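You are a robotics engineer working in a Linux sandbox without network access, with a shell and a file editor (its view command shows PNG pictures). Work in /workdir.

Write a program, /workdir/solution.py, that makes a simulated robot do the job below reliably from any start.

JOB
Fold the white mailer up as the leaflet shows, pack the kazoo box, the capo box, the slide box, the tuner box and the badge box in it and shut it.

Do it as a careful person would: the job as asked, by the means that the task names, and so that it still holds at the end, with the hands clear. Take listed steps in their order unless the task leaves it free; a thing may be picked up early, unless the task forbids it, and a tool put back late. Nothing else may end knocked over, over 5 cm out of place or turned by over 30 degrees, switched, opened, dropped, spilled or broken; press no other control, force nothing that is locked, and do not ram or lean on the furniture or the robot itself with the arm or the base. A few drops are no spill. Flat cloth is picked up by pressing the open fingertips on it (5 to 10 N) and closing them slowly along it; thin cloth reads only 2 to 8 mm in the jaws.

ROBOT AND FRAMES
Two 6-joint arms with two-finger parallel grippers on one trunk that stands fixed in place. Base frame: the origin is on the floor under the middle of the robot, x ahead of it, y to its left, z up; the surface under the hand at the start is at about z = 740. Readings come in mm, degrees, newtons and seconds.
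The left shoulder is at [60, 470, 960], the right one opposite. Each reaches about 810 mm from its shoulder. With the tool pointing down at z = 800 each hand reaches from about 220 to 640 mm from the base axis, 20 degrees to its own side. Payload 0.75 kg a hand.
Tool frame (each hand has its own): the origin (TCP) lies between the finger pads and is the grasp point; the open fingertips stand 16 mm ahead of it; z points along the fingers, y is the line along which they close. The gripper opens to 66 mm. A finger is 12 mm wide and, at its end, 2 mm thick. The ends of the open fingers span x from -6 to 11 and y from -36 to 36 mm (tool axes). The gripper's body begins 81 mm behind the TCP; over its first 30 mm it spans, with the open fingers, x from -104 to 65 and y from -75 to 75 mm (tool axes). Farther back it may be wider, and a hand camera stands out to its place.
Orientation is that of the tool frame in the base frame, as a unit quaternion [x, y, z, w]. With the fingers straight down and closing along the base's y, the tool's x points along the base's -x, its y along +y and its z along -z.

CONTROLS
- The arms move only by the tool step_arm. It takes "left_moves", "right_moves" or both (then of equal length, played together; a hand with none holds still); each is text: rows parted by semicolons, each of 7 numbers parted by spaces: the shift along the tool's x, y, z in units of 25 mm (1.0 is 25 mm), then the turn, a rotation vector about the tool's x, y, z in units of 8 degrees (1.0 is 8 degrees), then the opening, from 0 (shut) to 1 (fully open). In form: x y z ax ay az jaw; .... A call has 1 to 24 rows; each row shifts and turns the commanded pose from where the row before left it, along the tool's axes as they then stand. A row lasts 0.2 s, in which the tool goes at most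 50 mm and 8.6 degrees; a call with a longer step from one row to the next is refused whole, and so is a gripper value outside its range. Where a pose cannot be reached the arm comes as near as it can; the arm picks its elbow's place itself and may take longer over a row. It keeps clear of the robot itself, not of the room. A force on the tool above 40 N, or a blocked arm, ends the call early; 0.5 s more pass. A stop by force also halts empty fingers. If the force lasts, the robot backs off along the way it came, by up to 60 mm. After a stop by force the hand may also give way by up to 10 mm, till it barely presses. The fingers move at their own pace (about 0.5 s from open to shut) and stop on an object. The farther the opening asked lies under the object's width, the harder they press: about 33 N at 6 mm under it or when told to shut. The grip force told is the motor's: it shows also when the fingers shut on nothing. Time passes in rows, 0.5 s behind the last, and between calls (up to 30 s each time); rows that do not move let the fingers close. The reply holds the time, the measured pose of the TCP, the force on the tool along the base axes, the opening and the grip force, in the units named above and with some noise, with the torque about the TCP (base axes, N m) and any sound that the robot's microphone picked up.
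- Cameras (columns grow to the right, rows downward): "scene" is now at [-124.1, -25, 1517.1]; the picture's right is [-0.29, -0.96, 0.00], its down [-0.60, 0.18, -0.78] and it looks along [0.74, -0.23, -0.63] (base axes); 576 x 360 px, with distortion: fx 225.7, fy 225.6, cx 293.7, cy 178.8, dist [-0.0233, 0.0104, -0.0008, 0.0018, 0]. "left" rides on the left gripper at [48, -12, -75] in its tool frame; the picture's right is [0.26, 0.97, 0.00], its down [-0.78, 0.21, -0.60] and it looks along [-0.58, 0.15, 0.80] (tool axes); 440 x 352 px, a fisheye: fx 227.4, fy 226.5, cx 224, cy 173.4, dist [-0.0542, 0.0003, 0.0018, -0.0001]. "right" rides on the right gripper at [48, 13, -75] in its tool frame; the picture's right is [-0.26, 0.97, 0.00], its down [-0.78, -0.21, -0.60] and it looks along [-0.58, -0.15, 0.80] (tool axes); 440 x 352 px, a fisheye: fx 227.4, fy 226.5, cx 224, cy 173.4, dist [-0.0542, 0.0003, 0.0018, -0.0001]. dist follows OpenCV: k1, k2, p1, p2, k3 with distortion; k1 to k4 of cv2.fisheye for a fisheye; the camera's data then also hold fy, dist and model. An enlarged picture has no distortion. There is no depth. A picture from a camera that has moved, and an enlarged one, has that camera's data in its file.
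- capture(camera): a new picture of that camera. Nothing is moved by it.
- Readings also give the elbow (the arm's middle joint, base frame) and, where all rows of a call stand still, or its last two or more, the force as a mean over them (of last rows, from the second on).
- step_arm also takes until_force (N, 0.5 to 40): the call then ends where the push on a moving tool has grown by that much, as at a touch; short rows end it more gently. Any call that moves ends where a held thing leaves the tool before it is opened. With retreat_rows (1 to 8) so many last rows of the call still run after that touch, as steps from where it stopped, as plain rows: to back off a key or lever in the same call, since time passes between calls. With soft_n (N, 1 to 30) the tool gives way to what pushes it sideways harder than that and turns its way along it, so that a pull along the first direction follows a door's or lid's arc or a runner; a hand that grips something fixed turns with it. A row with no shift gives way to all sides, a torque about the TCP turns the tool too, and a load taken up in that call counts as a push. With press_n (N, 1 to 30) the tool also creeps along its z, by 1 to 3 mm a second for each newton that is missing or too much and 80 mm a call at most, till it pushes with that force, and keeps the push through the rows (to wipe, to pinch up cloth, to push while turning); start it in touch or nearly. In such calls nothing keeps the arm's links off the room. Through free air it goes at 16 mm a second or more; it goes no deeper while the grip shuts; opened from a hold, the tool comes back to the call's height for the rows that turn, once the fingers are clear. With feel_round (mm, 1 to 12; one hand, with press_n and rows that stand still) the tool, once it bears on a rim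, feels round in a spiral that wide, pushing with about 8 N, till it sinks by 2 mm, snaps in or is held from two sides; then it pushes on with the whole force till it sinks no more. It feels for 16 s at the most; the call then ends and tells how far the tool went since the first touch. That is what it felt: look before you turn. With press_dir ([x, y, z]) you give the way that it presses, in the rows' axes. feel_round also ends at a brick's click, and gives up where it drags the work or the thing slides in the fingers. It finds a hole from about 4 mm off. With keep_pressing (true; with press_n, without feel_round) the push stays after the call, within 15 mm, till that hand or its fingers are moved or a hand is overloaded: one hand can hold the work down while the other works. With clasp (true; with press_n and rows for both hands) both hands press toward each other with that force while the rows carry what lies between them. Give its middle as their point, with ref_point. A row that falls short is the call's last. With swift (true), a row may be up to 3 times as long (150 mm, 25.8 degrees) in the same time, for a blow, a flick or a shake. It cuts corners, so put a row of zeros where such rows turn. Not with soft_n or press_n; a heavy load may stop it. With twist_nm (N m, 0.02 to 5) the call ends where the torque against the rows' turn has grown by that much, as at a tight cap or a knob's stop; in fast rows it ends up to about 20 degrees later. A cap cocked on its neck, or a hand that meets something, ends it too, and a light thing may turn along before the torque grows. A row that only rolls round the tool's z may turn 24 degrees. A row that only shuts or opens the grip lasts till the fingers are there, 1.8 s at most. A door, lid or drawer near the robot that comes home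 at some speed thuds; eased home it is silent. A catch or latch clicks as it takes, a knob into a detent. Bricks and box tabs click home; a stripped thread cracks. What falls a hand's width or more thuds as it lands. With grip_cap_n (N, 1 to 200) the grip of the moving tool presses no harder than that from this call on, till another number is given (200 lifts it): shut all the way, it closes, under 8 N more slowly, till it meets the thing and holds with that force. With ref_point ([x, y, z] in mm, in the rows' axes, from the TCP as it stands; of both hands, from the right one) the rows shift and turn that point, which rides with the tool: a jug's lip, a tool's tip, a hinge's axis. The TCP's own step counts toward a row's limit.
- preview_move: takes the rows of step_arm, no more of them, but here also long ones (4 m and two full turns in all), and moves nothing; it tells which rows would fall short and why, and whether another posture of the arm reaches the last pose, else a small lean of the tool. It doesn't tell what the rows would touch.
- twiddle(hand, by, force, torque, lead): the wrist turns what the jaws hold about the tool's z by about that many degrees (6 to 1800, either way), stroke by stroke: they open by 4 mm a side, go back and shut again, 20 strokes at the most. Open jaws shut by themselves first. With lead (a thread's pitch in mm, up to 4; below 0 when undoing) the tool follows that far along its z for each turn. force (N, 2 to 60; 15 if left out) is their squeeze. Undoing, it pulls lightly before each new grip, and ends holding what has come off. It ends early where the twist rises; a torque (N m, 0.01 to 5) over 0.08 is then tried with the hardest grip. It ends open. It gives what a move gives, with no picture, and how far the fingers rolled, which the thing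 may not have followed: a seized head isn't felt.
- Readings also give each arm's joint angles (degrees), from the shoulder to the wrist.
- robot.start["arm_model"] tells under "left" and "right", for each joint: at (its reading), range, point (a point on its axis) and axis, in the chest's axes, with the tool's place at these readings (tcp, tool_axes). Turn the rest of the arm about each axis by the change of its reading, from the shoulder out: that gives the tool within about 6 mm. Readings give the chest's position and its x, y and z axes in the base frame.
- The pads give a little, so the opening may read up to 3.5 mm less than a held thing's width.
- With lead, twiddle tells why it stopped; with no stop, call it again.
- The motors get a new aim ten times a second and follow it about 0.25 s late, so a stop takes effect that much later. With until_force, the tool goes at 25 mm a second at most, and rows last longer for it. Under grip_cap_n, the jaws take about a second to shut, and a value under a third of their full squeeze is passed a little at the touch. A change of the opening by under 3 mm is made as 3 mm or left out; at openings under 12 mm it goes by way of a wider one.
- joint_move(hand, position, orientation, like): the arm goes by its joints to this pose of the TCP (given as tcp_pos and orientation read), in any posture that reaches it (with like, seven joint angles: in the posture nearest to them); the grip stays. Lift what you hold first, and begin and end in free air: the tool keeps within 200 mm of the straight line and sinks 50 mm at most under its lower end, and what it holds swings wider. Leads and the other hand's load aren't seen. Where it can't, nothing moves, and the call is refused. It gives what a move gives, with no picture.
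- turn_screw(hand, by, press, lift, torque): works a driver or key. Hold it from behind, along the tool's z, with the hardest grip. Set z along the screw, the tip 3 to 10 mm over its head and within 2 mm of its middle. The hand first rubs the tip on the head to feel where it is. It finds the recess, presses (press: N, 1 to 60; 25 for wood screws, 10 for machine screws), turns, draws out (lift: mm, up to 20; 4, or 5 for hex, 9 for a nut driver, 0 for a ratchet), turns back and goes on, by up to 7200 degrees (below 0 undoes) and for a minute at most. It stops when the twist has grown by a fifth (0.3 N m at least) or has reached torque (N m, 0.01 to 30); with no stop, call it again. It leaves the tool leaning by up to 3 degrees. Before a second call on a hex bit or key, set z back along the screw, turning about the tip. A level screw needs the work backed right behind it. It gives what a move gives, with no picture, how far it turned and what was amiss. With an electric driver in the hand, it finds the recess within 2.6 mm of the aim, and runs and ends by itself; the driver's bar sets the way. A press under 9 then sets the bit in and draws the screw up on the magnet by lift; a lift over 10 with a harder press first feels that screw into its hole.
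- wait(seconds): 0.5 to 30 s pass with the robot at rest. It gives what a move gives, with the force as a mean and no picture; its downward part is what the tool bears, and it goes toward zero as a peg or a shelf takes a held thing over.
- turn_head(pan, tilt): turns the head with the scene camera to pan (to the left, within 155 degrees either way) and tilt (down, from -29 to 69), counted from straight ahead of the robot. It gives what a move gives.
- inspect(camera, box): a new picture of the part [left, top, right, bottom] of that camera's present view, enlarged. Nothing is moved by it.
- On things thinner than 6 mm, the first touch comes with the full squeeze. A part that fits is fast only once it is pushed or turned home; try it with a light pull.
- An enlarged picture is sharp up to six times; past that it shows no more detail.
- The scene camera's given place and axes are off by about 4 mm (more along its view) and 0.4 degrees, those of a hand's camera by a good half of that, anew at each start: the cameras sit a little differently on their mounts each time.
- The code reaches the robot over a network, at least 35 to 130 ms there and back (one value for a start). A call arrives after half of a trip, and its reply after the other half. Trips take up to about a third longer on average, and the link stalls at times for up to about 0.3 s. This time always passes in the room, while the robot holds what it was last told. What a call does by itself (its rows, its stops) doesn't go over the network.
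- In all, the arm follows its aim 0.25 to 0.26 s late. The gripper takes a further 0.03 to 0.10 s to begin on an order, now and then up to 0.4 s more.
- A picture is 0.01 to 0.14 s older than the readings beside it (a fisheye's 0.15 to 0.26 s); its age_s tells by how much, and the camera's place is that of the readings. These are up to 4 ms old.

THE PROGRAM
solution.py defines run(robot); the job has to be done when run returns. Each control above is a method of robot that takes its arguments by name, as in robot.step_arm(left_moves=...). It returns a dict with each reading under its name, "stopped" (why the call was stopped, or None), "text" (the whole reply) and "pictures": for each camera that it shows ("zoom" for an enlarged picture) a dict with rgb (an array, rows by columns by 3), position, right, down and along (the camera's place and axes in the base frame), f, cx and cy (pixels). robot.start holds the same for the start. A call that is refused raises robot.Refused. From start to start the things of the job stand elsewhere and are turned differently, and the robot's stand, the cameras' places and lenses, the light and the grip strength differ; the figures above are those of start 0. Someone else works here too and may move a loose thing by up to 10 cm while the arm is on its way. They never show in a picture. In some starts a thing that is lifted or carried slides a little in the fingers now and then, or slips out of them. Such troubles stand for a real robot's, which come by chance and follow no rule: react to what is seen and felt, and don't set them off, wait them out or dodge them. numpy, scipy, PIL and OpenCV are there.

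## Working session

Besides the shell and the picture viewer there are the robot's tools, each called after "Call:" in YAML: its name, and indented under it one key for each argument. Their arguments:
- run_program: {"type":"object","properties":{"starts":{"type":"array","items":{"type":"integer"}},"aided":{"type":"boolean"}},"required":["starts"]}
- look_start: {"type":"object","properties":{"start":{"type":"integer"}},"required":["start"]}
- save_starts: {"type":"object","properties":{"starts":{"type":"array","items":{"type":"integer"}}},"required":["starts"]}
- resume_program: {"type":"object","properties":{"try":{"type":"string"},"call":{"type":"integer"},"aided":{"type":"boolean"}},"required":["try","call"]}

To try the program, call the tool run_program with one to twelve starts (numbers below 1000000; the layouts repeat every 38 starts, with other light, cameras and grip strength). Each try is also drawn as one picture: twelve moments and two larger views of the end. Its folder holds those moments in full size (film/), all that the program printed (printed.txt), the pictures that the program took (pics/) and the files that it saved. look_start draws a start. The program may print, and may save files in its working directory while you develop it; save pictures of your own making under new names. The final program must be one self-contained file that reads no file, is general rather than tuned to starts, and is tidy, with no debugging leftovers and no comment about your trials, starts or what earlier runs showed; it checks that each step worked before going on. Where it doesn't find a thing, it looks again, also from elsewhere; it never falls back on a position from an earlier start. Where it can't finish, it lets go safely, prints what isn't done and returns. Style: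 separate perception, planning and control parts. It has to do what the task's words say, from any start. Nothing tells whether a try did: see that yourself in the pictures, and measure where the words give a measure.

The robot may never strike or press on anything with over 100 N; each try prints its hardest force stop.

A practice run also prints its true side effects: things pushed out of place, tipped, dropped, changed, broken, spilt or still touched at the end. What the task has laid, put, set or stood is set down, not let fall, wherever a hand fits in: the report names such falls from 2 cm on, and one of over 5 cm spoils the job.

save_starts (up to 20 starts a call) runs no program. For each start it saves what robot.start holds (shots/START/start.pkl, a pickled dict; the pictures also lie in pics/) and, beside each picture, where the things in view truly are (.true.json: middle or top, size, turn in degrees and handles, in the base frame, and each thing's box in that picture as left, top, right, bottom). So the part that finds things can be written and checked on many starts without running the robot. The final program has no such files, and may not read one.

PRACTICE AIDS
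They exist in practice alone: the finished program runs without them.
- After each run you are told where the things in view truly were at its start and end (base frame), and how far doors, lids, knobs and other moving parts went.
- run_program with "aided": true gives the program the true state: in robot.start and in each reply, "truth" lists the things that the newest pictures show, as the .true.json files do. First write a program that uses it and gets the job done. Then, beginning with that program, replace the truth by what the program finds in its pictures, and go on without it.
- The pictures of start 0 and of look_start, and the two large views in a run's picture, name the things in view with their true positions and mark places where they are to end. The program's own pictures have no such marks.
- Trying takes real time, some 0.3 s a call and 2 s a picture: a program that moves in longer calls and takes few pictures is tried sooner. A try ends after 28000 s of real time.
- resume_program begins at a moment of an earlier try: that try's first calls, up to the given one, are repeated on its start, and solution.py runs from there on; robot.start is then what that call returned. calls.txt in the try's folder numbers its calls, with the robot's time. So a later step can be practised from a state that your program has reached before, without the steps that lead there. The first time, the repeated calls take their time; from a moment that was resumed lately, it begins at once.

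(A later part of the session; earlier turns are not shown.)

```bash
cd /workdir; ls; ls runs | tail -15; wc -l src/*.py; cat runs/107_start29/notes.txt | grep -n -i -E "reach|capo" | head -40
```

```text
dev
pics
runs
shots
solution.py
src
start0
tools
view
103_start7
104_start10
105_start10
106_start16
106_start17
106_start19
106_start20
106_start22
106_start23
107_start25
107_start26
107_start27
107_start28
107_start29
107_start30
   147 src/a_geometry.py
   146 src/b_arms.py
   167 src/c_mailer.py
   318 src/d1_pictures.py
   290 src/d2_tracking.py
   115 src/d3_boxes.py
   125 src/e1_room.py
   458 src/e2_strokes.py
   209 src/e3_stations.py
   146 src/e4_packing.py
   188 src/f_control.py
   181 src/g1_job.py
   350 src/g2_folding.py
   171 src/g3_packing.py
    89 src/g4_run.py
   172 src/z_dev.py
    94 src/zz_exp.py
  3366 total
157:  box 815 capo box  [478. 111.  17. 749.] 0.92 err 1.3 [-1.2 -0.4  0. ]
168:  box 843 capo box  [478. 111.  17. 749.] 0.91 err 1.3 [-1.2 -0.4  0. ]
172:  box 848 capo box left [980. 437.  32. 740.] 0.67 err 601.0 [500.7 325.5  -9. ]
173:SETBACK the capo box is out of reach
177:  box 852 capo box  [479. 111.  17. 749.] 0.31 0.31 0.00 0.92 err 0.9 [-0.7 -0.4  0. ]
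181:  box 860 capo box left [981. 442.  32. 740.] 0.67 err 605.2 [502.2 330.9  -9. ]
182:SETBACK the capo box is out of reach
189:  box 882 capo box  [479. 111.  17. 749.] 0.31 0.30 0.00 0.92 err 0.9 [-0.7 -0.4  0. ]
193:  box 890 capo box left [474. 105.  17. 749.] 0.70 err 8.5 [-4.9 -6.7  0. ]
194:  box 892 capo box left [478. 111.  17. 749.] 0.86 err 1.6 [-1.5  0.1  0. ]
195:  box 894 capo box left [481. 115.  17. 749.] 0.90 err 3.6 [1.5 3.1 0. ]
196:  pick capo box left lean 0 to [340.   0.  30.] relay
199:  box 910 capo box  [340.   3.  29. 740.] 0.87 err 1.2 [-0.5  0.6  0. ]
203:  box 916 capo box right [336.   5.  30. 740.] 0.77 err 5.9 [-4.5  3.3  0. ]
204:  pick capo box right lean 0 to [ 416.5 -210.   273.9] tray
208:  box 935 capo box  [ 416. -212.   94.  743.] 0.89 err 0.6 [-0.3  0.4  0. ]
269:  box 1108 capo box  [ 416. -212.   94.  743.] 0.85 err 0.6 [-0.3  0.4  0. ]
```

```bash
cd /workdir; cat runs/107_start29/printed.txt | tail -30; echo ------; cat runs/107_start30/printed.txt | tail -30
```

```text
STOP call 160 stopped in row 2 (right hand): the force on the tool passed its limit at 40 N (the readings are from after the
Setback: the far wing stands at 1 degrees only.
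Setback: the capo box is out of reach.
Setback: the capo box is out of reach.
Setback: the badge box has been moved.
The mailer is folded, packed and shut.
------
STOP call 348 stopped in row 12 (right hand): the force on the tool passed its limit at 43 N (the readings are from after th
Setback: the flap stands at 1 degrees only.
Setback: the capo box is not held.
Setback: the capo box is not held.
The mailer is folded, packed and shut.
```

```bash
cd /workdir; cat src/d3_boxes.py src/g3_packing.py
```

```text
# ======================================================================================================
# Perception: the boxes
# ======================================================================================================
# A tint is a range of colours, given by a line through pairs of log(red / green) and log(green / blue).

SURROUNDINGS = {'felt, grey and wood': ((-0.21, 0.15), (0, 0), (0.15, 0.25), (0.3, 0.8)),
                'shaded card': ((0, 0), (0.12, 0.08)), 'blue cloth': ((-0.2, -0.25), (-0.7, -0.6))}
CUBE_EDGES = np.array([np.roll([0, a, b], axis) for axis in range(3) for a in (-1, 1) for b in (-1, 1)], float)


def tint_mask(shot, white, tint):
    """How surely each pixel is nearer to one tint than to all others, from 0 to 1."""
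    chroma = -np.diff(np.log(cv2.GaussianBlur(shot.rgb, (0, 0), 0.7) / white + 0.03), axis=2)

    def distance(*tints):
        pieces = [(first, np.subtract(last, first)) for line in tints for first, last in zip(line, line[1:])]
        return np.min([norm(chroma - first - np.clip((chroma - first) @ along / (along @ along), 0, 1)[..., None] * along)
                       for first, along in pieces], 0)

    others = [*SURROUNDINGS.values(), *(item.tint for item in ITEMS if item.tint != tint)]
    return np.clip(0.5 + (distance(*others) - distance(tint)) / 0.12, 0, 1).astype(np.float32)


def panels_before(shot, mailer, point):
    """The pixels in which the mailer's panels would hide things near a point."""
    mask = np.zeros(shot.rgb.shape[:2], np.uint8)
    for panel, pose in zip(PANELS.values(), panel_frames(mailer)):
        if np.prod(apply(inverse(pose), [point, shot.pose[:3, 3]])[:, 2]) < 0:
            corners = shot.project(apply(pose, np.c_[panel.outline, np.full(len(panel.outline), CARD / 2)]))
            cv2.fillPoly(mask, [np.clip(corners, -1e4, 1e4).astype(np.int32)], 1)
    return cv2.dilate(mask, np.ones((7, 7)))


class BoxFinder:
    """Finds an item in a picture by its tint and its edges."""

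    def __init__(self, view, item, mailer, board, others):
        self.shot, self.item, self.mailer, self.board, self.others = view.shot, item, mailer, board, others
        mask = tint_mask(view.shot, view.white, item.tint)
        self.patches = cv2.morphologyEx((mask > 0.5).astype(np.uint8), cv2.MORPH_OPEN, np.ones((3, 3)))
        self.free = np.maximum(view.looks[..., 3], self.patches)
        self.solid = cv2.morphologyEx(mask, cv2.MORPH_CLOSE, np.ones((11, 11)))
        self.tones = np.log(cv2.GaussianBlur(view.shot.rgb, (0, 0), 0.7) + 25)
        self.eye, self.layers = view.shot.pose[:3, 3], {}

    def floors(self, point):
        """The heights on which a box near a point may rest: the ground there, and the tops of other boxes."""
        cell = tuple(np.clip(map_cells(point), 0, np.array(self.board.shape) - 1).astype(int))
        in_tray = label_at(LABELS, apply(inverse(self.mailer.pose), point)) == 0
        tops = [other.skin()[:, 2].max() for other in self.others if norm((other.skin() - point)[:, :2]).min() < 25]
        return [TABLE + (CARD if in_tray else BOARD_HEIGHT * self.board[cell])] + sorted(tops)[-1:]

    def seeds(self):
        """Points at half a box's height behind the largest patches of the tint."""
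        _, _, stats, centres = cv2.connectedComponentsWithStats(cv2.morphologyEx(self.patches, cv2.MORPH_CLOSE, np.ones((7, 7))))
        points = grid(span(100, 1000, 4), span(-900, 700, 4), [TABLE + 16])
        pixels, seeds = self.shot.project(points), []
        for label in 1 + np.argsort(-stats[1:, cv2.CC_STAT_AREA])[:4]:
            point = points[norm(pixels - centres[label]).argmin()]
            if 250 < stats[label, cv2.CC_STAT_AREA] * (norm(point - self.eye) / self.shot.picture['f']) ** 2 < 9000:
                seeds.append(point)
        return seeds

    def poses(self, rows, size, floor):
        """Poses of the box's middle for rows of x, y, yaw and two tilts, with its lowest corner on the floor."""
        R = spin(2, rows[:, 2]) @ spin(0, rows[:, 3]) @ spin(1, rows[:, 4])
        return frame(R, np.c_[rows[:, :2], floor + np.abs(R[:, 2]) @ size / 2])

    def agreement(self, poses, size, free, slack):
        """For each pose: how well its edges agree with the picture, from 0 to 1, and the share that is in view."""
        points = (CUBE_EDGES[:, None] / 2 + (1 - np.abs(CUBE_EDGES))[:, None] * span(-0.42, 0.42, 0.14)[:, None]) * size
        faces = (apply(inverse(poses), self.eye)[:, None] * CUBE_EDGES > size / 2).sum(-1)[..., None]
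        pixels = self.shot.project(apply(poses, points.reshape(-1, 3))).reshape(len(poses), 12, -1, 2)
        chords = (pixels[:, :, -1] - pixels[:, :, 0])[:, :, None]
        normals = unit(chords[..., ::-1] * [1, -1])
        normals = normals * np.sign(((pixels - pixels.mean((1, 2), keepdims=True)) * normals).sum(-1, keepdims=True))
        if slack not in self.layers:
            self.layers[slack] = cv2.GaussianBlur(self.solid, (0, 0), 0.7 + slack / 2)
        inside, outside = (sample(self.layers[slack], pixels + reach * normals) for reach in (-2.8 - slack, 2 + slack))
        contrast = saturated(norm(sample(self.tones, pixels + normals) - sample(self.tones, pixels - normals)), 0.25)
        crisp = 0.4 * (slack < 2)
        values = np.where(faces == 1, (1 - crisp) * (inside - outside) + crisp * contrast, np.minimum(contrast + 0.4, 1))
        weights = norm(chords) * ((faces == 1) + crisp * (faces == 2)) * np.ones(pixels.shape[2])
        known = weights * sample(free, pixels) * self.shot.holds(pixels) / weights.sum((1, 2), keepdims=True)
        return (values * known).sum((1, 2)), known.sum((1, 2))

    def fit(self, seed, size, floor, tilts):
        """The best pose near a seed, and its merit."""
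        free = self.free * (1 - panels_before(self.shot, self.mailer, seed))
        scale = self.shot.picture['f'] / norm(seed - self.eye)
        middle = seed + (self.eye - seed) * (floor + size[2] / 2 - seed[2]) / (self.eye - seed)[2]
        rows = grid(span(-14, 14, 7), span(-14, 14, 7), span(0, 165, 15), tilts, tilts) + np.r_[middle[:2], 0, 0, 0]
        for step in (4, 2, 1, 0.5, 0.5):
            slack = int(step * scale)
            merits = in_batches(lambda some: self.agreement(self.poses(some, size, floor), size, free, slack)[0], rows)
            changes = grid(*[(-1, 0, 1)] * 3, *[np.sign(tilts)] * 2) * [step, step, 1.8 * step, 2.5 * step, 2.5 * step]
            rows = (rows[np.argsort(-merits)[:6], None] + changes).reshape(-1, 5)
        poses = self.poses(rows, size, floor)
        merits, shares = self.agreement(poses, size, free, 0)
        best = merits.argmax()
        return poses[best] @ shift(z=-size[2] / 2), merits[best] / (0.7 * shares[best] + 0.3)

    def find(self):
        """The box as it lies, and the merit of that fit. Lying flat on the ground is taken as the likeliest."""
        flat, found = np.array(self.item.size, float), [(None, 0.0)]
        sides = [size for size in (flat[[0, 2, 1]], flat[[1, 2, 0]]) if size[2] < 47]
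        for seed in self.seeds():
            ground, *tops = self.floors(seed)
            ways = ([(flat, ground, (0,), 0)] + [(size, ground, (0,), 0.05) for size in sides]
                    + [(flat, top, (0,), 0.05) for top in tops] + [(flat, ground, (-24, 0, 24), 0.13 - 0.05 * len(tops))])
            for size, floor, tilts, oddness in ways:
                if max(merit for _, merit in found) < 0.9 - oddness:
                    pose, merit = self.fit(seed, size, floor, tilts)
                    found.append((Box(self.item, pose, size), merit - oddness))
        return max(found, key=lambda each: each[1])
# ======================================================================================================
# The job: packing
# ======================================================================================================

class Packer(Folding):
    """Puts the boxes in the tray, one after the other."""
    PLAIN, FAINT = 0.64, 0.45       # merits of a box that is surely seen, and of one that barely is

    def __init__(self, robot):
        super().__init__(robot)
        self.packed, self.failed_grasps = [], []

    def others(self, item):
        return [box for name, box in self.boxes.items() if name != item.name]

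    def box_views(self, item, hand):
        """Ever more pictures in which an item may be found: the head's first, then the hands' from above."""
        known, tray = self.boxes.get(item.name), self.mailer.pose[:3, 3]
        if hand:
            yield self.hand_view(hand)
        if known:
            yield self.view(self.zoom(known.skin(), 25))
        self.park(LEFT, RIGHT)
        board = np.array([*np.argwhere(self.survey.board).mean(0) * CELL + [MAP_X[0], MAP_Y[0]], TABLE])
        likeliest = known.pose[:3, 3] if known else board
        spots = sorted(grid((330, 560), (-480, -240, 0, 240), [TABLE]), key=lambda spot: norm(spot - likeliest))
        for spot in [likeliest, tray, *spots]:
            yield self.view(self.zoom(spot + grid((-160, 160), (-160, 160), (0, 40)), 0))
        for spot in [likeliest, tray, *spots]:
            peek = plan_peek(self.kinematics(), self.room, spot)
            if peek:
                self.park(OTHER[peek[0]])
                self.travel(*peek, FULL_OPENING)
                yield self.hand_view(peek[0])

    def find(self, item, view):
        return BoxFinder(view, item, self.mailer, self.survey.board, self.others(item)).find()

    def locate(self, item, hand=None):
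        """Finds an item, if need be far from where it was; a hand that is over it is asked first."""
        known, best = self.boxes.get(item.name), (None, self.FAINT)
        for view in self.box_views(item, hand):
            box, merit = self.find(item, view)
            merit += 0.15 * bool(box and known and box.distance_from(known) < 8)
            best = max(best, (box, merit), key=lambda each: each[1])
            if merit > self.PLAIN:
                break
        if not best[0]:
            raise Setback(f'the {item.name} is not to be seen')
        self.boxes[item.name] = best[0]
        return best[0]

    def pack_next(self):
        """Takes the next box to its slot, or a part of the way there."""
        loose = [item for item in ITEMS if item.name not in self.packed]
        self.park(LEFT, RIGHT)
        for item in loose:
            self.locate(item)
        box, transfer = self.approach(self.boxes[loose[0].name])
        self.failed_grasps.append((transfer.hand, box.pose @ transfer.grasp))
        (self.carry_box if transfer.width else self.slide_box)(box, transfer)
        self.failed_grasps.clear()
        if transfer.into_tray:
            self.packed.append(box.item.name)
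            self.check_tray()

    def approach(self, box):
        """Plans a transfer and brings its hand over the box, which the hand's camera then measures."""
        for _ in range(4):
            transfer = TransferPlanner(self.kinematics(), self.room, self.survey, self.mailer,
                                       box, self.others(box.item), self.failed_grasps).plan()
            self.park(OTHER[transfer.hand])
            self.failed_grasps.append((transfer.hand, box.pose @ transfer.grasp))
            self.travel(transfer.hand, transfer.over(box.pose), transfer.opening)
            self.failed_grasps.pop()
            planned, box = box, self.locate(box.item, transfer.hand)
            if box.distance_from(planned) < 7 and abs((box.pose - planned.pose)[2, 3]) < 12:
                return box.turned_like(planned), transfer
        raise Setback(f'the {box.item.name} does not stay where it was seen')

    def slide_box(self, box, transfer):
        rig, hand, touch = self.rig, transfer.hand, box.pose @ transfer.grasp
        rig.line(hand, shift(z=14) @ touch)
        rig.settle(hand)
        self.last_look(box, hand)
        rig.line(hand, touch, step=4)
        rig.bear(hand, 7)
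        rig.grip(hand, 0, rows=2)
        rig.line(hand, transfer.goal @ transfer.grasp, step=5)
        rig.bear(hand, 0)
        rig.line(hand, transfer.over(transfer.goal))
        self.park(hand)
        self.boxes[box.item.name] = Box(box.item, transfer.goal, box.size)
        if self.locate(box.item).distance_from(box) < 10:
            raise Setback(f'the {box.item.name} did not slide')

    def carry_box(self, box, transfer):
        self.pick_up(box, transfer)
        try:
            self.deliver(box, transfer)
        except Setback:
            self.put_back(box, transfer)
            raise

    def last_look(self, box, hand):
        """The box as it is seen from right above it, where it has to be still."""
        seen, merit = self.find(box.item, self.hand_view(hand))
        if merit > (self.PLAIN + self.FAINT) / 2 and seen.distance_from(box) > 11:
            raise Setback(f'the {box.item.name} has been moved')
        return seen.turned_like(box) if merit > self.PLAIN and abs((seen.pose - box.pose)[2, 3]) < 3 else box

    def check_held(self, box, transfer):
        if abs(self.rig.opening(transfer.hand) + 1 - transfer.width) > 8:
            raise Setback(f'the {box.item.name} is not held')

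    def pick_up(self, box, transfer):
        rig, hand, grasp = self.rig, transfer.hand, box.pose @ transfer.grasp
        if norm((rig.goal(hand) - transfer.over(box.pose))[:3, 3]) > 20:
            self.travel(hand, transfer.over(box.pose), transfer.opening)
        rig.line(hand, shift(z=30) @ grasp)
        rig.settle(hand)
        grasp = self.last_look(box, hand).pose @ transfer.grasp
        rig.line(hand, shift(z=22) @ grasp, grasp, step=6)
        if (rig.pose(hand) - grasp)[2, 3] > 6:
            raise Setback(f'the fingers did not get down beside the {box.item.name}')
        rig.grip(hand, 0, 18, rows=6)
        self.check_held(box, transfer)

    def deliver(self, box, transfer):
        rig, hand, tray = self.rig, transfer.hand, self.mailer.pose
        rig.line(hand, shift(z=CARRY_HEIGHT) @ rig.goal(hand))
        self.check_held(box, transfer)
        self.travel(hand, transfer.over(transfer.goal), load=25)
        self.check_held(box, transfer)
        goal = transfer.goal
        if transfer.into_tray:
            self.look()
            goal = self.mailer.pose @ inverse(tray) @ goal
            if norm((goal - transfer.goal)[:3, 3]) > 20:
                raise Setback('the mailer has been moved')
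        self.set_down(box, transfer, goal)

    def set_down(self, box, transfer, goal):
        rig, hand, pose = self.rig, transfer.hand, goal @ transfer.grasp
        rig.line(hand, transfer.over(goal), shift(z=22) @ pose)
        rig.settle(hand)
        rig.line(hand, shift(z=-1) @ pose, step=4)
        self.check_held(box, transfer)
        rig.grip(hand, transfer.width + 12)
        rig.line(hand, shift(z=CARRY_HEIGHT + 10) @ pose)
        self.boxes[box.item.name] = Box(box.item, goal, box.size)

    def put_back(self, box, transfer):
        """Returns a box that is still held to where it was taken from."""
        rig, hand = self.rig, transfer.hand
        if rig.opening(hand) > 10:
            rig.line(hand, shift(z=max(TABLE + CARRY_HEIGHT + 20 - rig.goal(hand)[2, 3], 0)) @ rig.goal(hand))
            self.travel(hand, transfer.over(box.pose), load=25)
            self.set_down(box, transfer, box.pose)

    def check_tray(self):
        """Looks whether the last box, or when the tray is full every box, lies in its slot."""
        self.park(LEFT, RIGHT)
        self.expect(slack=4)
        self.look()
        for item in ITEMS:
            if item.name in self.packed[-1:] or len(self.packed) == len(ITEMS):
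                box = self.locate(item)
                if min(box.distance_from(Box(item, slot, box.size)) for slot in slot_poses(item, self.mailer)) > 14:
                    self.packed.remove(item.name)
                    raise Setback(f'the {item.name} does not lie in its slot')
```

```bash
cd /workdir; sed -n 150,215p runs/107_start29/notes.txt; echo -----; grep -n -E "capo|SETBACK" runs/107_start30/notes.txt
```

```text
raise_back_wall @764 t=1264
  look 769 (408,-207,184.4)  
  look 777 (412,-208,184.0)  
lift_lid @790 t=1318
  look 812 (415,-205,183.8) bw=30 fl=68 nbe=89 fbe=88 
pack_next @813 t=1366
  box 814 kazoo box  [504.  43.  24. 749.] 0.86 err 1.1 [-0.8  0.5  0. ]
  box 815 capo box  [478. 111.  17. 749.] 0.92 err 1.3 [-1.2 -0.4  0. ]
  box 816 slide box  [453. 179.  26. 749.] 0.89 err 0.1 [0. 0. 0.]
  box 817 tuner box  [466. 266.  18. 749.] 0.90 err 1.6 [-0.9 -0.8  0. ]
  box 818 badge box  [384. 235.  24. 749.] 0.88 err 0.7 [ 0.2 -0.2  0. ]
  box 822 kazoo box right [504.  43.  25. 749.] 0.80 err 1.9 [-1.   0.2  0. ]
  pick kazoo box right lean 35 to [ 484.5 -205.7  273.7] tray
  low 826 0.80 ('1.7', array([-0.1, -1.2,  0. ]))
  look 831 (415,-205,183.9)  
  look 840 (423,-201,181.5)  
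  box 842 kazoo box  [ 489. -205.   92.  743.] 0.90 err 1.1 [-0.7  0.5  0. ]
pack_next @842 t=1412
  box 843 capo box  [478. 111.  17. 749.] 0.91 err 1.3 [-1.2 -0.4  0. ]
  box 844 slide box  [453. 179.  26. 749.] 0.87 err 0.1 [0. 0. 0.]
  box 845 tuner box  [466. 266.  18. 749.] 0.87 err 1.3 [-0.9 -0.8  0. ]
  box 846 badge box  [384. 235.  24. 749.] 0.86 err 0.7 [ 0.2 -0.2  0. ]
  box 848 capo box left [980. 437.  32. 740.] 0.67 err 601.0 [500.7 325.5  -9. ]
SETBACK the capo box is out of reach
let_go @848 t=1418
  look 850 (423,-201,181.5)  
pack_next @851 t=1422
  box 852 capo box  [479. 111.  17. 749.] 0.31 0.31 0.00 0.92 err 0.9 [-0.7 -0.4  0. ]
  box 856 slide box  [453. 179.  26. 749.] 0.87 err 0.1 [0. 0. 0.]
  box 857 tuner box  [466. 266.  18. 749.] 0.88 err 1.3 [-0.9 -0.8  0. ]
  box 858 badge box  [384. 235.  24. 749.] 0.86 err 0.7 [ 0.2 -0.2  0. ]
  box 860 capo box left [981. 442.  32. 740.] 0.67 err 605.2 [502.2 330.9  -9. ]
SETBACK the capo box is out of reach
let_go @860 t=1429
  look 862 (423,-201,181.5)  
move_mailer [ 410. -180.  184.] @863 t=1433
  look 866 (423,-201,181.7)  
  look 878 (410,-179,184.2)  
pack_next @879 t=1456
  box 882 capo box  [479. 111.  17. 749.] 0.31 0.30 0.00 0.92 err 0.9 [-0.7 -0.4  0. ]
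  box 886 slide box  [453. 179.  26. 749.] 0.87 err 0.1 [0. 0. 0.]
  box 887 tuner box  [466. 266.  18. 749.] 0.87 err 1.3 [-0.9 -0.8  0. ]
  box 888 badge box  [384. 235.  24. 749.] 0.86 err 0.7 [ 0.2 -0.2  0. ]
  box 890 capo box left [474. 105.  17. 749.] 0.70 err 8.5 [-4.9 -6.7  0. ]
  box 892 capo box left [478. 111.  17. 749.] 0.86 err 1.6 [-1.5  0.1  0. ]
  box 894 capo box left [481. 115.  17. 749.] 0.90 err 3.6 [1.5 3.1 0. ]
  pick capo box left lean 0 to [340.   0.  30.] relay
  low 898 0.83 ('4.0', array([-3.1, -2.5,  0. ]))
pack_next @908 t=1493
  box 910 capo box  [340.   3.  29. 740.] 0.87 err 1.2 [-0.5  0.6  0. ]
  box 911 slide box  [453. 179.  26. 749.] 0.87 err 0.1 [0. 0. 0.]
  box 912 tuner box  [466. 266.  18. 749.] 0.88 err 1.3 [-0.9 -0.8  0. ]
  box 913 badge box  [384. 235. 114. 749.] 0.86 err 0.7 [ 0.2 -0.2  0. ]
  box 916 capo box right [336.   5.  30. 740.] 0.77 err 5.9 [-4.5  3.3  0. ]
  pick capo box right lean 0 to [ 416.5 -210.   273.9] tray
  low 919 0.81 ('5.8', array([ 3.8, -3.4,  0. ]))
  look 924 (410,-179,184.1)  
  look 933 (410,-179,184.1)  
  box 935 capo box  [ 416. -212.   94.  743.] 0.89 err 0.6 [-0.3  0.4  0. ]
pack_next @935 t=1535
  box 936 slide box  [453. 179.  26. 749.] 0.87 err 0.1 [0. 0. 0.]
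  box 937 tuner box  [466. 266.  18. 749.] 0.88 err 1.3 [-0.9 -0.8  0. ]
  box 938 badge box  [384. 235.  24. 749.] 0.86 err 0.7 [ 0.2 -0.2  0. ]
  box 940 slide box left [450. 173.  26. 749.] 0.79 err 6.3 [-2.1 -5.9  0. ]
  pick slide box left lean 0 to [340.  25.  30.] relay
  low 944 0.68 ('6.0', array([-1.3,  4.7,  0. ]))
-----
150:SETBACK the flap stands at 1 degrees only
177:  box 898 capo box  [389. 223.  83. 749.] 0.93 err 2.4 [1.  1.9 0. ]
186:  box 923 capo box  [389. 223.  83. 749.] 0.92 err 1.8 [0.5 1.4 0. ]
198:  box 951 capo box  [389. 223.  83. 749.] 0.92 err 1.8 [0.5 1.4 0. ]
202:  box 957 capo box left [388. 216.  83. 749.] 0.78 err 5.1 [-0.2 -5.   0. ]
203:  pick capo box left lean 0 to [315.  25.  90.] relay
205:SETBACK the capo box is not held
209:  box 972 capo box  [393. 222.  83. 749.] 0.93 err 2.5 [1.  1.9 0. ]
213:  box 977 capo box left [391. 215.  81. 749.] 0.67 err 6.4 [-1.5 -5.1  0. ]
214:  box 979 capo box left [393. 218.  82. 749.] 0.86 err 2.8 [ 0.9 -1.8  0. ]
215:  pick capo box left lean 0 to [315.  25.  90.] relay
218:  box 993 capo box  [315.  21.  90. 740.] 0.85 err 0.9 [0.5 0.3 0. ]
222:  box 999 capo box right [309.  24.  90. 740.] 0.77 err 6.4 [-5.5  2.8  0. ]
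223:  pick capo box right lean 0 to [ 396.5 -251.9  267.7] tray
225:SETBACK the capo box is not held
232:  box 1027 capo box  [314.  20.  90. 740.] 0.85 err 0.5 [0.  0.3 0. ]
236:  box 1033 capo box right [309.  24.  90. 740.] 0.82 err 6.4 [-4.7  4.1  0. ]
237:  pick capo box right lean 0 to [ 383.5 -241.4  274.8] tray
241:  box 1054 capo box  [ 383. -243.   94.  743.] 0.86 err 1.5 [ 0.6 -0.6  0. ]
290:  box 1199 capo box  [ 382. -244.   95.  743.] 0.86 err 1.2 [ 0.1 -1.1  0. ]
```

```bash
cd /workdir; ls runs/107_start29/pics | sed -n 1,5p; ls runs/107_start29/pics | wc -l; grep -n -E "^84[6-9]|^85[0-1]" runs/107_start29/calls.txt | cut -c1-200; cat tools/sh.py; sed -n 196,242p runs/107_start30/notes.txt
```

```text
000_left.json
000_left.png
000_right.json
000_right.png
000_scene.json
566
846:846 1413.7 s inspect
847:847 1417.7 s step_arm
848:848 1417.8 s capture
849:849 1422.2 s step_arm
850:850 1422.3 s inspect
851:851 1422.4 s inspect
"""sh.py RUN call call ...: montage of the pictures taken at (or first after) these calls"""
from S import *
D=glob.glob(f'/workdir/runs/{sys.argv[1]}*')[0]+'/'; m=picmap(D); ims=[]
for c in sys.argv[2:]:
    k=min(k for k in m if k>=int(c)); im=cv2.resize(cv2.imread(m[k]),(576,360)); cv2.putText(im,str(k),(5,20),0,.6,(0,255,255),2); ims.append(im)
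n=2 if len(ims)<=4 else 3
while len(ims)%n: ims.append(ims[0]*0)
im=np.vstack([np.hstack(ims[i:i+n]) for i in range(0,len(ims),n)])
cv2.imwrite('/workdir/view/a.png',im if n==2 else cv2.resize(im,None,fx=.85,fy=.85,interpolation=cv2.INTER_AREA))
  box 950 kazoo box  [ 456. -226.   89.  743.] 0.89 err 1.4 [ 0.9 -0.9  0. ]
pack_next @950 t=1577
  box 951 capo box  [389. 223.  83. 749.] 0.92 err 1.8 [0.5 1.4 0. ]
  box 952 slide box  [316. 226.  92. 749.] 0.93 err 1.7 [0.5 1.4 0. ]
  box 953 tuner box  [241. 275.  84. 749.] 0.70 err 2.7 [0.5 2.6 0. ]
  box 954 badge box  [237. 186.  91. 749.] 0.74 err 1.8 [0.5 1.5 0. ]
  box 957 capo box left [388. 216.  83. 749.] 0.78 err 5.1 [-0.2 -5.   0. ]
  pick capo box left lean 0 to [315.  25.  90.] relay
  low 961 0.86 ('8.2', array([0.5, 8. , 0. ]))
SETBACK the capo box is not held
let_go @967 t=1599
  look 970 (393,-219,177.6)  
pack_next @971 t=1607
  box 972 capo box  [393. 222.  83. 749.] 0.93 err 2.5 [1.  1.9 0. ]
  box 973 slide box  [316. 226.  92. 749.] 0.93 err 1.7 [0.5 1.4 0. ]
  box 974 tuner box  [241. 274.  84. 749.] 0.78 err 1.7 [-0.   1.6  0. ]
  box 975 badge box  [237. 186.  91. 749.] 0.75 err 1.8 [0.5 1.5 0. ]
  box 977 capo box left [391. 215.  81. 749.] 0.67 err 6.4 [-1.5 -5.1  0. ]
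  box 979 capo box left [393. 218.  82. 749.] 0.86 err 2.8 [ 0.9 -1.8  0. ]
  pick capo box left lean 0 to [315.  25.  90.] relay
  low 983 0.86 ('3.7', array([1.5, 2.8, 0. ]))
pack_next @991 t=1634
  box 993 capo box  [315.  21.  90. 740.] 0.85 err 0.9 [0.5 0.3 0. ]
  box 994 slide box  [316. 226.  92. 749.] 0.93 err 1.7 [0.5 1.4 0. ]
  box 995 tuner box  [241. 274.  84. 749.] 0.78 err 1.7 [-0.   1.6  0. ]
  box 996 badge box  [237. 186.   1. 749.] 0.76 err 1.4 [0.5 1.  0. ]
  box 999 capo box right [309.  24.  90. 740.] 0.77 err 6.4 [-5.5  2.8  0. ]
  pick capo box right lean 0 to [ 396.5 -251.9  267.7] tray
  low 1003 0.79 ('5.7', array([ 5.5, -1.6,  0. ]))
SETBACK the capo box is not held
let_go @1008 t=1657
  look 1010 (393,-219,177.6)  
move_mailer [ 380. -210.  184.] @1011 t=1662
  look 1013 (393,-219,177.5)  
  look 1024 (376,-209,184.7)  
pack_next @1025 t=1680
  box 1027 capo box  [314.  20.  90. 740.] 0.85 err 0.5 [0.  0.3 0. ]
  box 1028 slide box  [316. 226.  92. 749.] 0.93 err 1.7 [0.5 1.4 0. ]
  box 1029 tuner box  [241. 274.  85. 749.] 0.75 err 1.7 [0.5 1.6 0. ]
  box 1030 badge box  [237. 186.  90. 749.] 0.75 err 2.3 [0.5 1.5 0. ]
  box 1033 capo box right [309.  24.  90. 740.] 0.82 err 6.4 [-4.7  4.1  0. ]
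  pick capo box right lean 0 to [ 383.5 -241.4  274.8] tray
  low 1037 0.78 ('6.2', array([ 4.4, -4.4,  0. ]))
  look 1043 (376,-209,184.7)  
  look 1052 (376,-209,184.7)  
  box 1054 capo box  [ 383. -243.   94.  743.] 0.86 err 1.5 [ 0.6 -0.6  0. ]
pack_next @1054 t=1727
```

```bash
cd /workdir/tools; export OMP_NUM_THREADS=1 PYTHONPATH=$PYTHONPATH:.; python3 sh.py 107_start29 848 860 890 892; sed -n 961,968p ../runs/107_start30/calls.txt; sed -n 1003,1009p ../runs/107_start30/calls.txt; ls ../runs/107_start30
```

```text
961 1588.5 s capture
962 1590.3 s step_arm
963 1592.9 s step_arm
964 1594.8 s step_arm
965 1596.3 s step_arm
966 1597.1 s joint_move
967 1598.8 s step_arm
968 1604.2 s step_arm
1003 1648.5 s capture
1004 1650.3 s step_arm
1005 1652.9 s step_arm
1006 1655.1 s step_arm
1007 1655.9 s joint_move
1008 1656.6 s step_arm
1009 1662.0 s step_arm
boxes.pkl
calls.txt
ck.pkl
film
film.png
fixed.pkl
hands.pkl
looks.pkl
notes.txt
pics
printed.txt
solution.py
```

View /workdir/view/a.png

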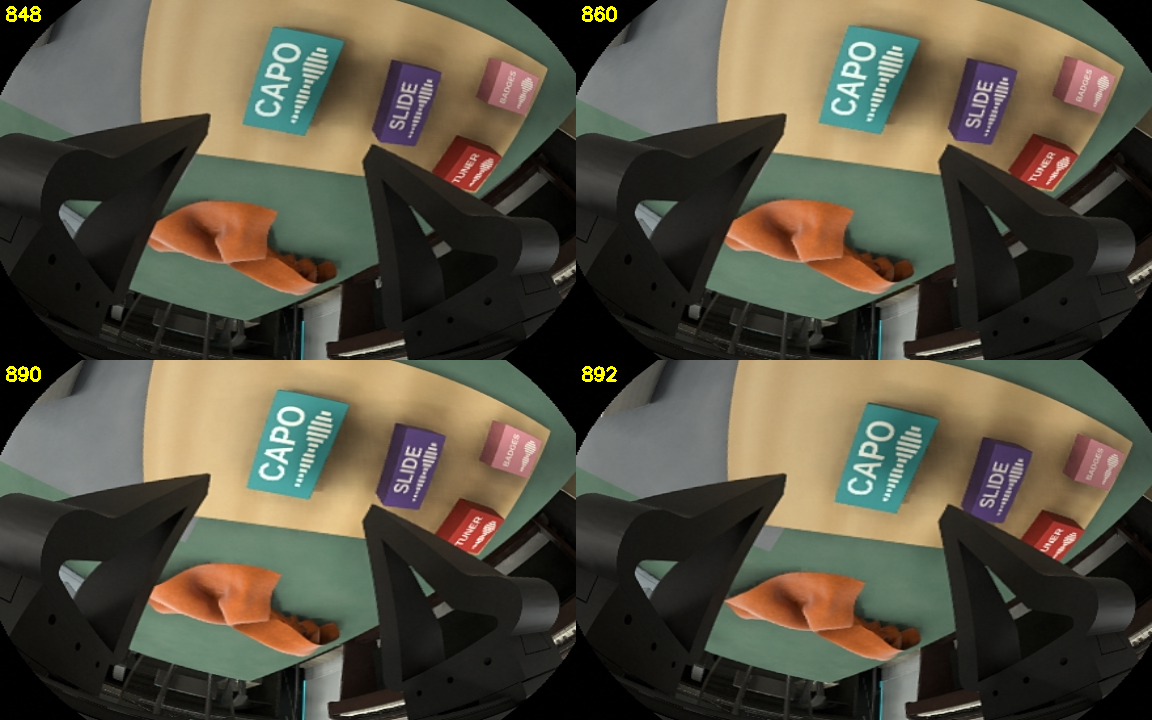

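```bash
cd /workdir; cat src/z_dev.py | sed -n 1,172p; cat tools/ed.py; cat tools/build.py
```

```text
import pickle, os, time, copy, traceback
np.set_printoptions(suppress=True, linewidth=200, precision=1)
DEV = {'cal': '', 'finds': [], 'n': 0, 'truth': {}, 'when': {}, 'log': [], 'offset': None, 'verbose': 1, 'use_truth': False, 'stop': None}
_call = Rig.call
def _counted(self, name, **k):
    DEV['n'] += 1
    r = _call(self, name, **k)
    for p in (r.get('pictures') or {}).values(): p['call'] = DEV['n']
    for t in r.get('truth') or []:
        DEV['truth'][t['name']] = t; DEV['when'][t['name']] = DEV['n']
    if r.get('stopped') and 'left the tool' not in r['stopped'] or 'out of reach' in r.get('text', ''):
        say('STOP call', DEV['n'], (r.get('stopped') or [l for l in r['text'].split('\n') if 'out of reach' in l][0])[:110])
    if r.get('heard'): note('heard', DEV['n'], r['heard'])
    return r
Rig.call = _counted
def note(*a):
    with open('notes.txt', 'a') as f: print(*a, file=f)
def say(*a):
    print(*a); note(*a)

def picklable():
    import sys, types
    m = types.ModuleType('<run_path>'); m.__dict__.update(globals()); sys.modules['<run_path>'] = m

def truth_name(n):
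    n = n.replace('near', 'right').replace('far', 'left')
    return 'white mailer ' + {'right wall': 'right side', 'left wall': 'left side', 'flap': 'lid flap'}.get(n, n.replace('wing', 'lid wing'))
HINGES = [n for n in PANELS if n != 'base']
CEN = {n: np.r_[(np.min(PANELS[n].outline, 0) + np.max(PANELS[n].outline, 0)) / 2, 1.5] for n in HINGES}
def true_mailer(w, since):
    T = DEV['truth']; fresh = lambda n: DEV['when'].get(n, -1) > since
    for n in HINGES:
        if not fresh(truth_name(n)) and (n in w.doubt.former or truth_name(n) not in T):
            w.zoom([apply(w.mailer.pose @ folded(n, w.mailer.angles), CEN[n])], 0)
    A = {n: T.get(truth_name(n), {}).get('now', 0.) for n in HINGES}; m = T['white mailer']; place = np.array([*m['centre'][:2], m['yaw'] % 360])
    ns = [n for n in HINGES if fresh(truth_name(n)) and n not in ('inner wall',)]
    if len(ns) > 2 and not m['tilt']:
        P = np.array([apply(folded(n, A), CEN[n])[:2] for n in ns] + [[0, 0]]); Q = np.array([T[truth_name(n)]['centre'][:2] for n in ns] + [place[:2]])
        p, q = P - P.mean(0), Q - Q.mean(0); y = atand((p[:, 0] * q[:, 1] - p[:, 1] * q[:, 0]).sum(), (p * q).sum())
        place[2] += np.clip(wrap(y - place[2]), -.5, .5)
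    return Mailer(place, A), m['tilt'], [n for n in HINGES if not fresh(truth_name(n))]
SHORT = {n: ''.join(k[0] for k in n.split()) + ('g' if 'wing' in n else '') for n in HINGES}; SHORT['front wall'] = 'FW'; SHORT['flap'] = 'fl'
def brief(m, old=None):
    return '(%.0f,%.0f,%.1f) ' % tuple(m.place) + ' '.join('%s=%.0f' % (SHORT[n], a) for n, a in m.angles.items() if abs(a - (old.angles[n] if old else 0)) > 1.5)
_look = Workshop.look; _shots = Workshop.mailer_shots
def _logged_shots(w, *a, **k):
    s = _shots(w, *a, **k); DEV['shots'] = s; return s
Workshop.mailer_shots = _logged_shots
def arms_now(w): return {h: (a.kinematics, w.rig.joints(h), w.rig.opening(h)) for h, a in w.rig.arms.items()}
def dev_look(w):
    since = DEV['n']; e = dict(expected=copy.deepcopy(w.mailer), doubt=copy.deepcopy(w.doubt), corr=w.correction, arms=arms_now(w), white=w.white, latched=w.rig.clicks >= TABS)
    doubt, lost, flag = w.doubt, None, False
    try: flag = _look(w)
    except Setback as s: lost = s
    e['seen'] = copy.deepcopy(w.mailer); after = w.doubt
    e['calls'] = [s.picture['call'] for s in DEV['shots']]; old = DEV.get('last'); msg = 'LOST ' if lost else '' if flag else 'unclear '
    if DEV['n'] - since > 2: msg += 'x%d ' % (DEV['n'] - since)
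    if DEV['truth']:
        w.doubt = doubt; m, tilt, stale = true_mailer(w, since); w.doubt = after
        if DEV['offset'] is None: DEV['offset'] = lying(DEV['first']) @ inverse(lying(m.place)) if norm((DEV['first'] - m.place)[:2]) < 15 else np.eye(4)
        m.place = place_of(DEV['offset'] @ m.pose); e.update(truth=m, tilt=tilt, stale=stale, items={i.name: DEV['truth'].get(i.name) for i in ITEMS})
        d = {SHORT[n]: round(w.mailer.bend(n) - m.bend(n)) for n in HINGES if abs(w.mailer.bend(n) - m.bend(n)) > (9 if 'ear' in n else 4) and n not in stale and n != 'inner wall' and not (n == 'wall top' and 'inner wall' in stale)}
        dp = w.mailer.place - m.place
        if d or norm(dp[:2]) > 2.5 or abs(dp[2]) > 1: msg += 'ERR %s %s' % (dp, d)
        if DEV['use_truth']: w.mailer = copy.deepcopy(m)
        msg += ' tilt %d' % tilt if tilt else ''
    note('  look', e['calls'][0], brief(e.get('truth', w.mailer), old), msg); DEV['last'] = copy.deepcopy(e.get('truth', w.mailer))
    with open('looks.pkl', 'ab') as f: pickle.dump(e, f)
    if lost: raise lost
    return flag
Workshop.look = dev_look
_hand = Workshop.look_from_hand
def dev_hand(w, name, former):
    e = dict(name=name, former=former, expected=copy.deepcopy(w.mailer), arm=copy.deepcopy(w.rig.arms[RIGHT]), reply={k: v for k, v in w.rig.reply.items() if k not in ('pictures', 'truth')}, call=DEV['n'] + 1)
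    _hand(w, name, former); e['truth'] = DEV['last']
    note('  hand', e['call'], name, '%.0f -> %.0f' % (e['expected'].angles[name], w.mailer.angles[name]), 'true %.0f' % DEV['last'].angles[name] if DEV['truth'] else '')
    with open('hands.pkl', 'ab') as f: pickle.dump(e, f)
Workshop.look_from_hand = dev_hand
_locate = Packer.locate; _find = BoxFinder.find
def dev_find(f):
    r = _find(f); DEV['finds'].append(dict(call=f.shot.picture['call'], pose=f.shot.pose, merit=r[1], box=r[0])); return r
BoxFinder.find = dev_find
def dev_locate(w, item, hand=None):
    e = dict(item=item.name, expected=copy.deepcopy(w.boxes.get(item.name)), mailer=copy.deepcopy(w.mailer), corr=w.correction, since=DEV['n'], boxes=copy.deepcopy(w.boxes), arms=arms_now(w), hand=hand, white=w.white, whites={h: a.camera_white for h, a in w.rig.arms.items()})
    msg, lost, DEV['finds'] = '', None, []
    try: e['seen'] = copy.deepcopy(_locate(w, item, hand))
    except Setback as s: lost = s
    e['until'] = DEV['n']; e['finds'] = DEV['finds']; t = DEV['truth'].get(item.name)
    if t:
        lo, hi = t['foot_top_z']; size = np.array(item.size, float)
        if abs(hi - lo - size[1]) < abs(hi - lo - size[2]) - 1 and t['tilt'] > 45: size = size[[0, 2, 1]]
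        b = Box(item, (DEV['offset'] if DEV['offset'] is not None else np.eye(4)) @ lying([*t['centre'][:2], t['yaw']], lo), size); e['truth'] = b
        if 'seen' in e: msg = 'err %.1f %s' % (b.distance_from(e['seen']), (e['seen'].pose - b.pose)[:3, 3]) + ' stale' * (DEV['when'][item.name] <= e['since'])
        msg += ' tilt %d' % t['tilt'] if t['tilt'] else ''
    b = w.boxes.get(item.name); note('  box', e['since'] + 1, item.name, hand or '', 'LOST' if lost else np.r_[place_of(b.pose), b.pose[2, 3]].round(), ' '.join('%.2f' % f['merit'] for f in e['finds']), msg)
    with open('boxes.pkl', 'ab') as f: pickle.dump(e, f)
    if lost: raise lost
    return b
Packer.locate = dev_locate
_unmoved = Packer.last_look
def dev_unmoved(w, box, hand):
    DEV['finds'] = []
    try: return _unmoved(w, box, hand)
    finally:
        f = DEV['finds'][0]; note('  low', f['call'], '%.2f' % f['merit'], f['box'] and ('%.1f' % f['box'].distance_from(box), (f['box'].pose - box.pose)[:3, 3]))
Packer.last_look = dev_unmoved
_pick = Packer.pick_up
def dev_pick(w, box, t):
    note('  pick', box.item.name, t.hand, 'lean %.0f' % np.degrees(np.arccos(-t.grasp[2, 2])), 'to', place_of(t.goal), 'tray' if t.into_tray else 'relay'); _pick(w, box, t)
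Packer.pick_up = dev_pick
_slide = Packer.slide_box
def dev_slide(w, box, t):
    note('  pick', box.item.name, t.hand, 'lean S%.0f' % np.degrees(np.arccos(-t.grasp[2, 2])), 'to', place_of(t.goal), 'slide'); _slide(w, box, t)
Packer.slide_box = dev_slide
_around = Workshop.look_around
def dev_around(w):
    _around(w); DEV['first'] = w.mailer.place.copy()
Workshop.look_around = dev_around

def logged(cls, name):
    f = getattr(cls, name)
    def g(w, *a, **k):
        n = DEV['n']; r = f(w, *a, **k); return r
    def h(w, *a, **k):
        note(name, *[x for x in a if isinstance(x, str)], *[x.place for x in a if isinstance(x, Move)], '@%d' % DEV['n'], 't=%.0f' % w.rig.reply['t']); return f(w, *a, **k)
    setattr(cls, name, h)
for _n in ('move_mailer', 'fold', 'fold_ear', 'roll_front_wall', 'tuck_in', 'latch', 'raise_back_wall', 'pack_next', 'lift_lid', 'close_lid', 'tuck_flap', 'press_lid', 'reopen_lid', 'let_go'): logged(Job, _n)
_touch = Rig.touch_down
def dev_touch(rig, h, f, at):
    n = DEV['n']; r = _touch(rig, h, f, at); note('  touch rise %.1f push %.0f reads %.0f in %d' % (*r, rig.reply[h + '_contact_force'][2], DEV['n'] - n)); return r
Rig.touch_down = dev_touch
_level = Folding.level
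def dev_level(w, *a):
    r = _level(w, *a); note('  level', r); return r
Folding.level = dev_level
_cal = Workshop.calibrate
def dev_cal(w, h):
    c = _cal(w, h); note('calibrated', h, c, w.rig.arms[h].kinematics.offsets, '@%d' % DEV['n'], DEV['cal'], w.rig.arms[h].camera_white); return c
_sound = ArmCalibration.is_sound
def dev_sound(c):
    DEV['cal'] = '%d views %.2f px' % (len(c.views), np.median(np.abs(c.residuals(c.x))) if c.views else 0); return _sound(c)
ArmCalibration.is_sound = dev_sound
Workshop.calibrate = dev_cal

_take = Job.take_step
def dev_take(w, steps):
    state = {k: v for k, v in w.__dict__.items() if k not in ('rig', 'room', 'planner', 'survey', 'scene')}
    if not os.path.exists('fixed.pkl'): pickle.dump((w.survey, w.scene), open('fixed.pkl', 'wb'))
    with open('ck.pkl', 'ab') as f: pickle.dump((DEV['n'], state, w.rig.arms, w.rig.clicks, {k: DEV.get(k) for k in ('truth', 'when', 'offset', 'first')}), f)
    if DEV['stop'] and steps[0] == DEV['stop']: raise GiveUp('dev stop')
    try: _take(w, steps)
    except Setback as e: note('SETBACK', e); raise
Job.take_step = dev_take
def unpickle_all(path):
    out = []
    with open(path, 'rb') as f:
        while f.peek(1): out.append(pickle.load(f))
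    return out
def resumed(*pairs):
    def prepare(w):
        when = lambda folder, call: [float(l.split()[1]) for l in open(f'/workdir/runs/{folder}/calls.txt') if l.split()[0] == str(call)][0]
        folder, call = min(zip(pairs[::2], pairs[1::2]), key=lambda p: abs(when(*p) - w.rig.reply['t'])); note('resumed', folder, call)
        n, state, arms, clicks, dev = [c for c in unpickle_all(f'/workdir/runs/{folder}/ck.pkl') if c[0] == call][-1]
        w.__dict__.update(state); w.rig.arms = arms; w.rig.clicks = clicks; DEV.update(dev); DEV['n'] = n
        w.survey, w.scene = pickle.load(open(f'/workdir/runs/{folder}/fixed.pkl', 'rb'))
    Job.prepare = prepare
_run = run
def run(robot):
    picklable(); t = time.process_time()
    try: _run(robot)
    except Exception: say(traceback.format_exc()[-900:])
    note('end', DEV['n'], 'cpu %.0f' % (time.process_time() - t))
def sub(p,*pairs):
    p='/workdir/src/'+p.removesuffix('.py')+'.py'; s=open(p).read()
    for a,b in zip(pairs[::2],pairs[1::2]):
        assert s.count(a)==1,(p,a,s.count(a)); s=s.replace(a,b)
    open(p,'w').write(s)
def between(p,a,b,new):
    """replaces from the start of a up to (not including) b; b=None: to the end"""
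    p='/workdir/src/'+p.removesuffix('.py')+'.py'; s=open(p).read(); assert s.count(a)==1,(p,a,s.count(a)); i=s.index(a); j=len(s) if b is None else s.index(b,i+1)
    open(p,'w').write(s[:i]+new+s[j:])
"""python3 tools/build.py [dev header lines...]: joins src/*.py into solution.py"""
import sys,glob,os
def source(dev=False):
    fs=[f for f in sorted(glob.glob('/workdir/src/*.py')) if dev or not os.path.basename(f).startswith('z')]
    return '\n\n\n'.join(open(f).read().strip('\n') for f in fs)+'\n'
if __name__=='__main__':
    dev=len(sys.argv)>1
    open('/workdir/solution.py','w').write(source(dev)+''.join('\n'+a for a in sys.argv[1:])+('\n' if dev else ''))
```

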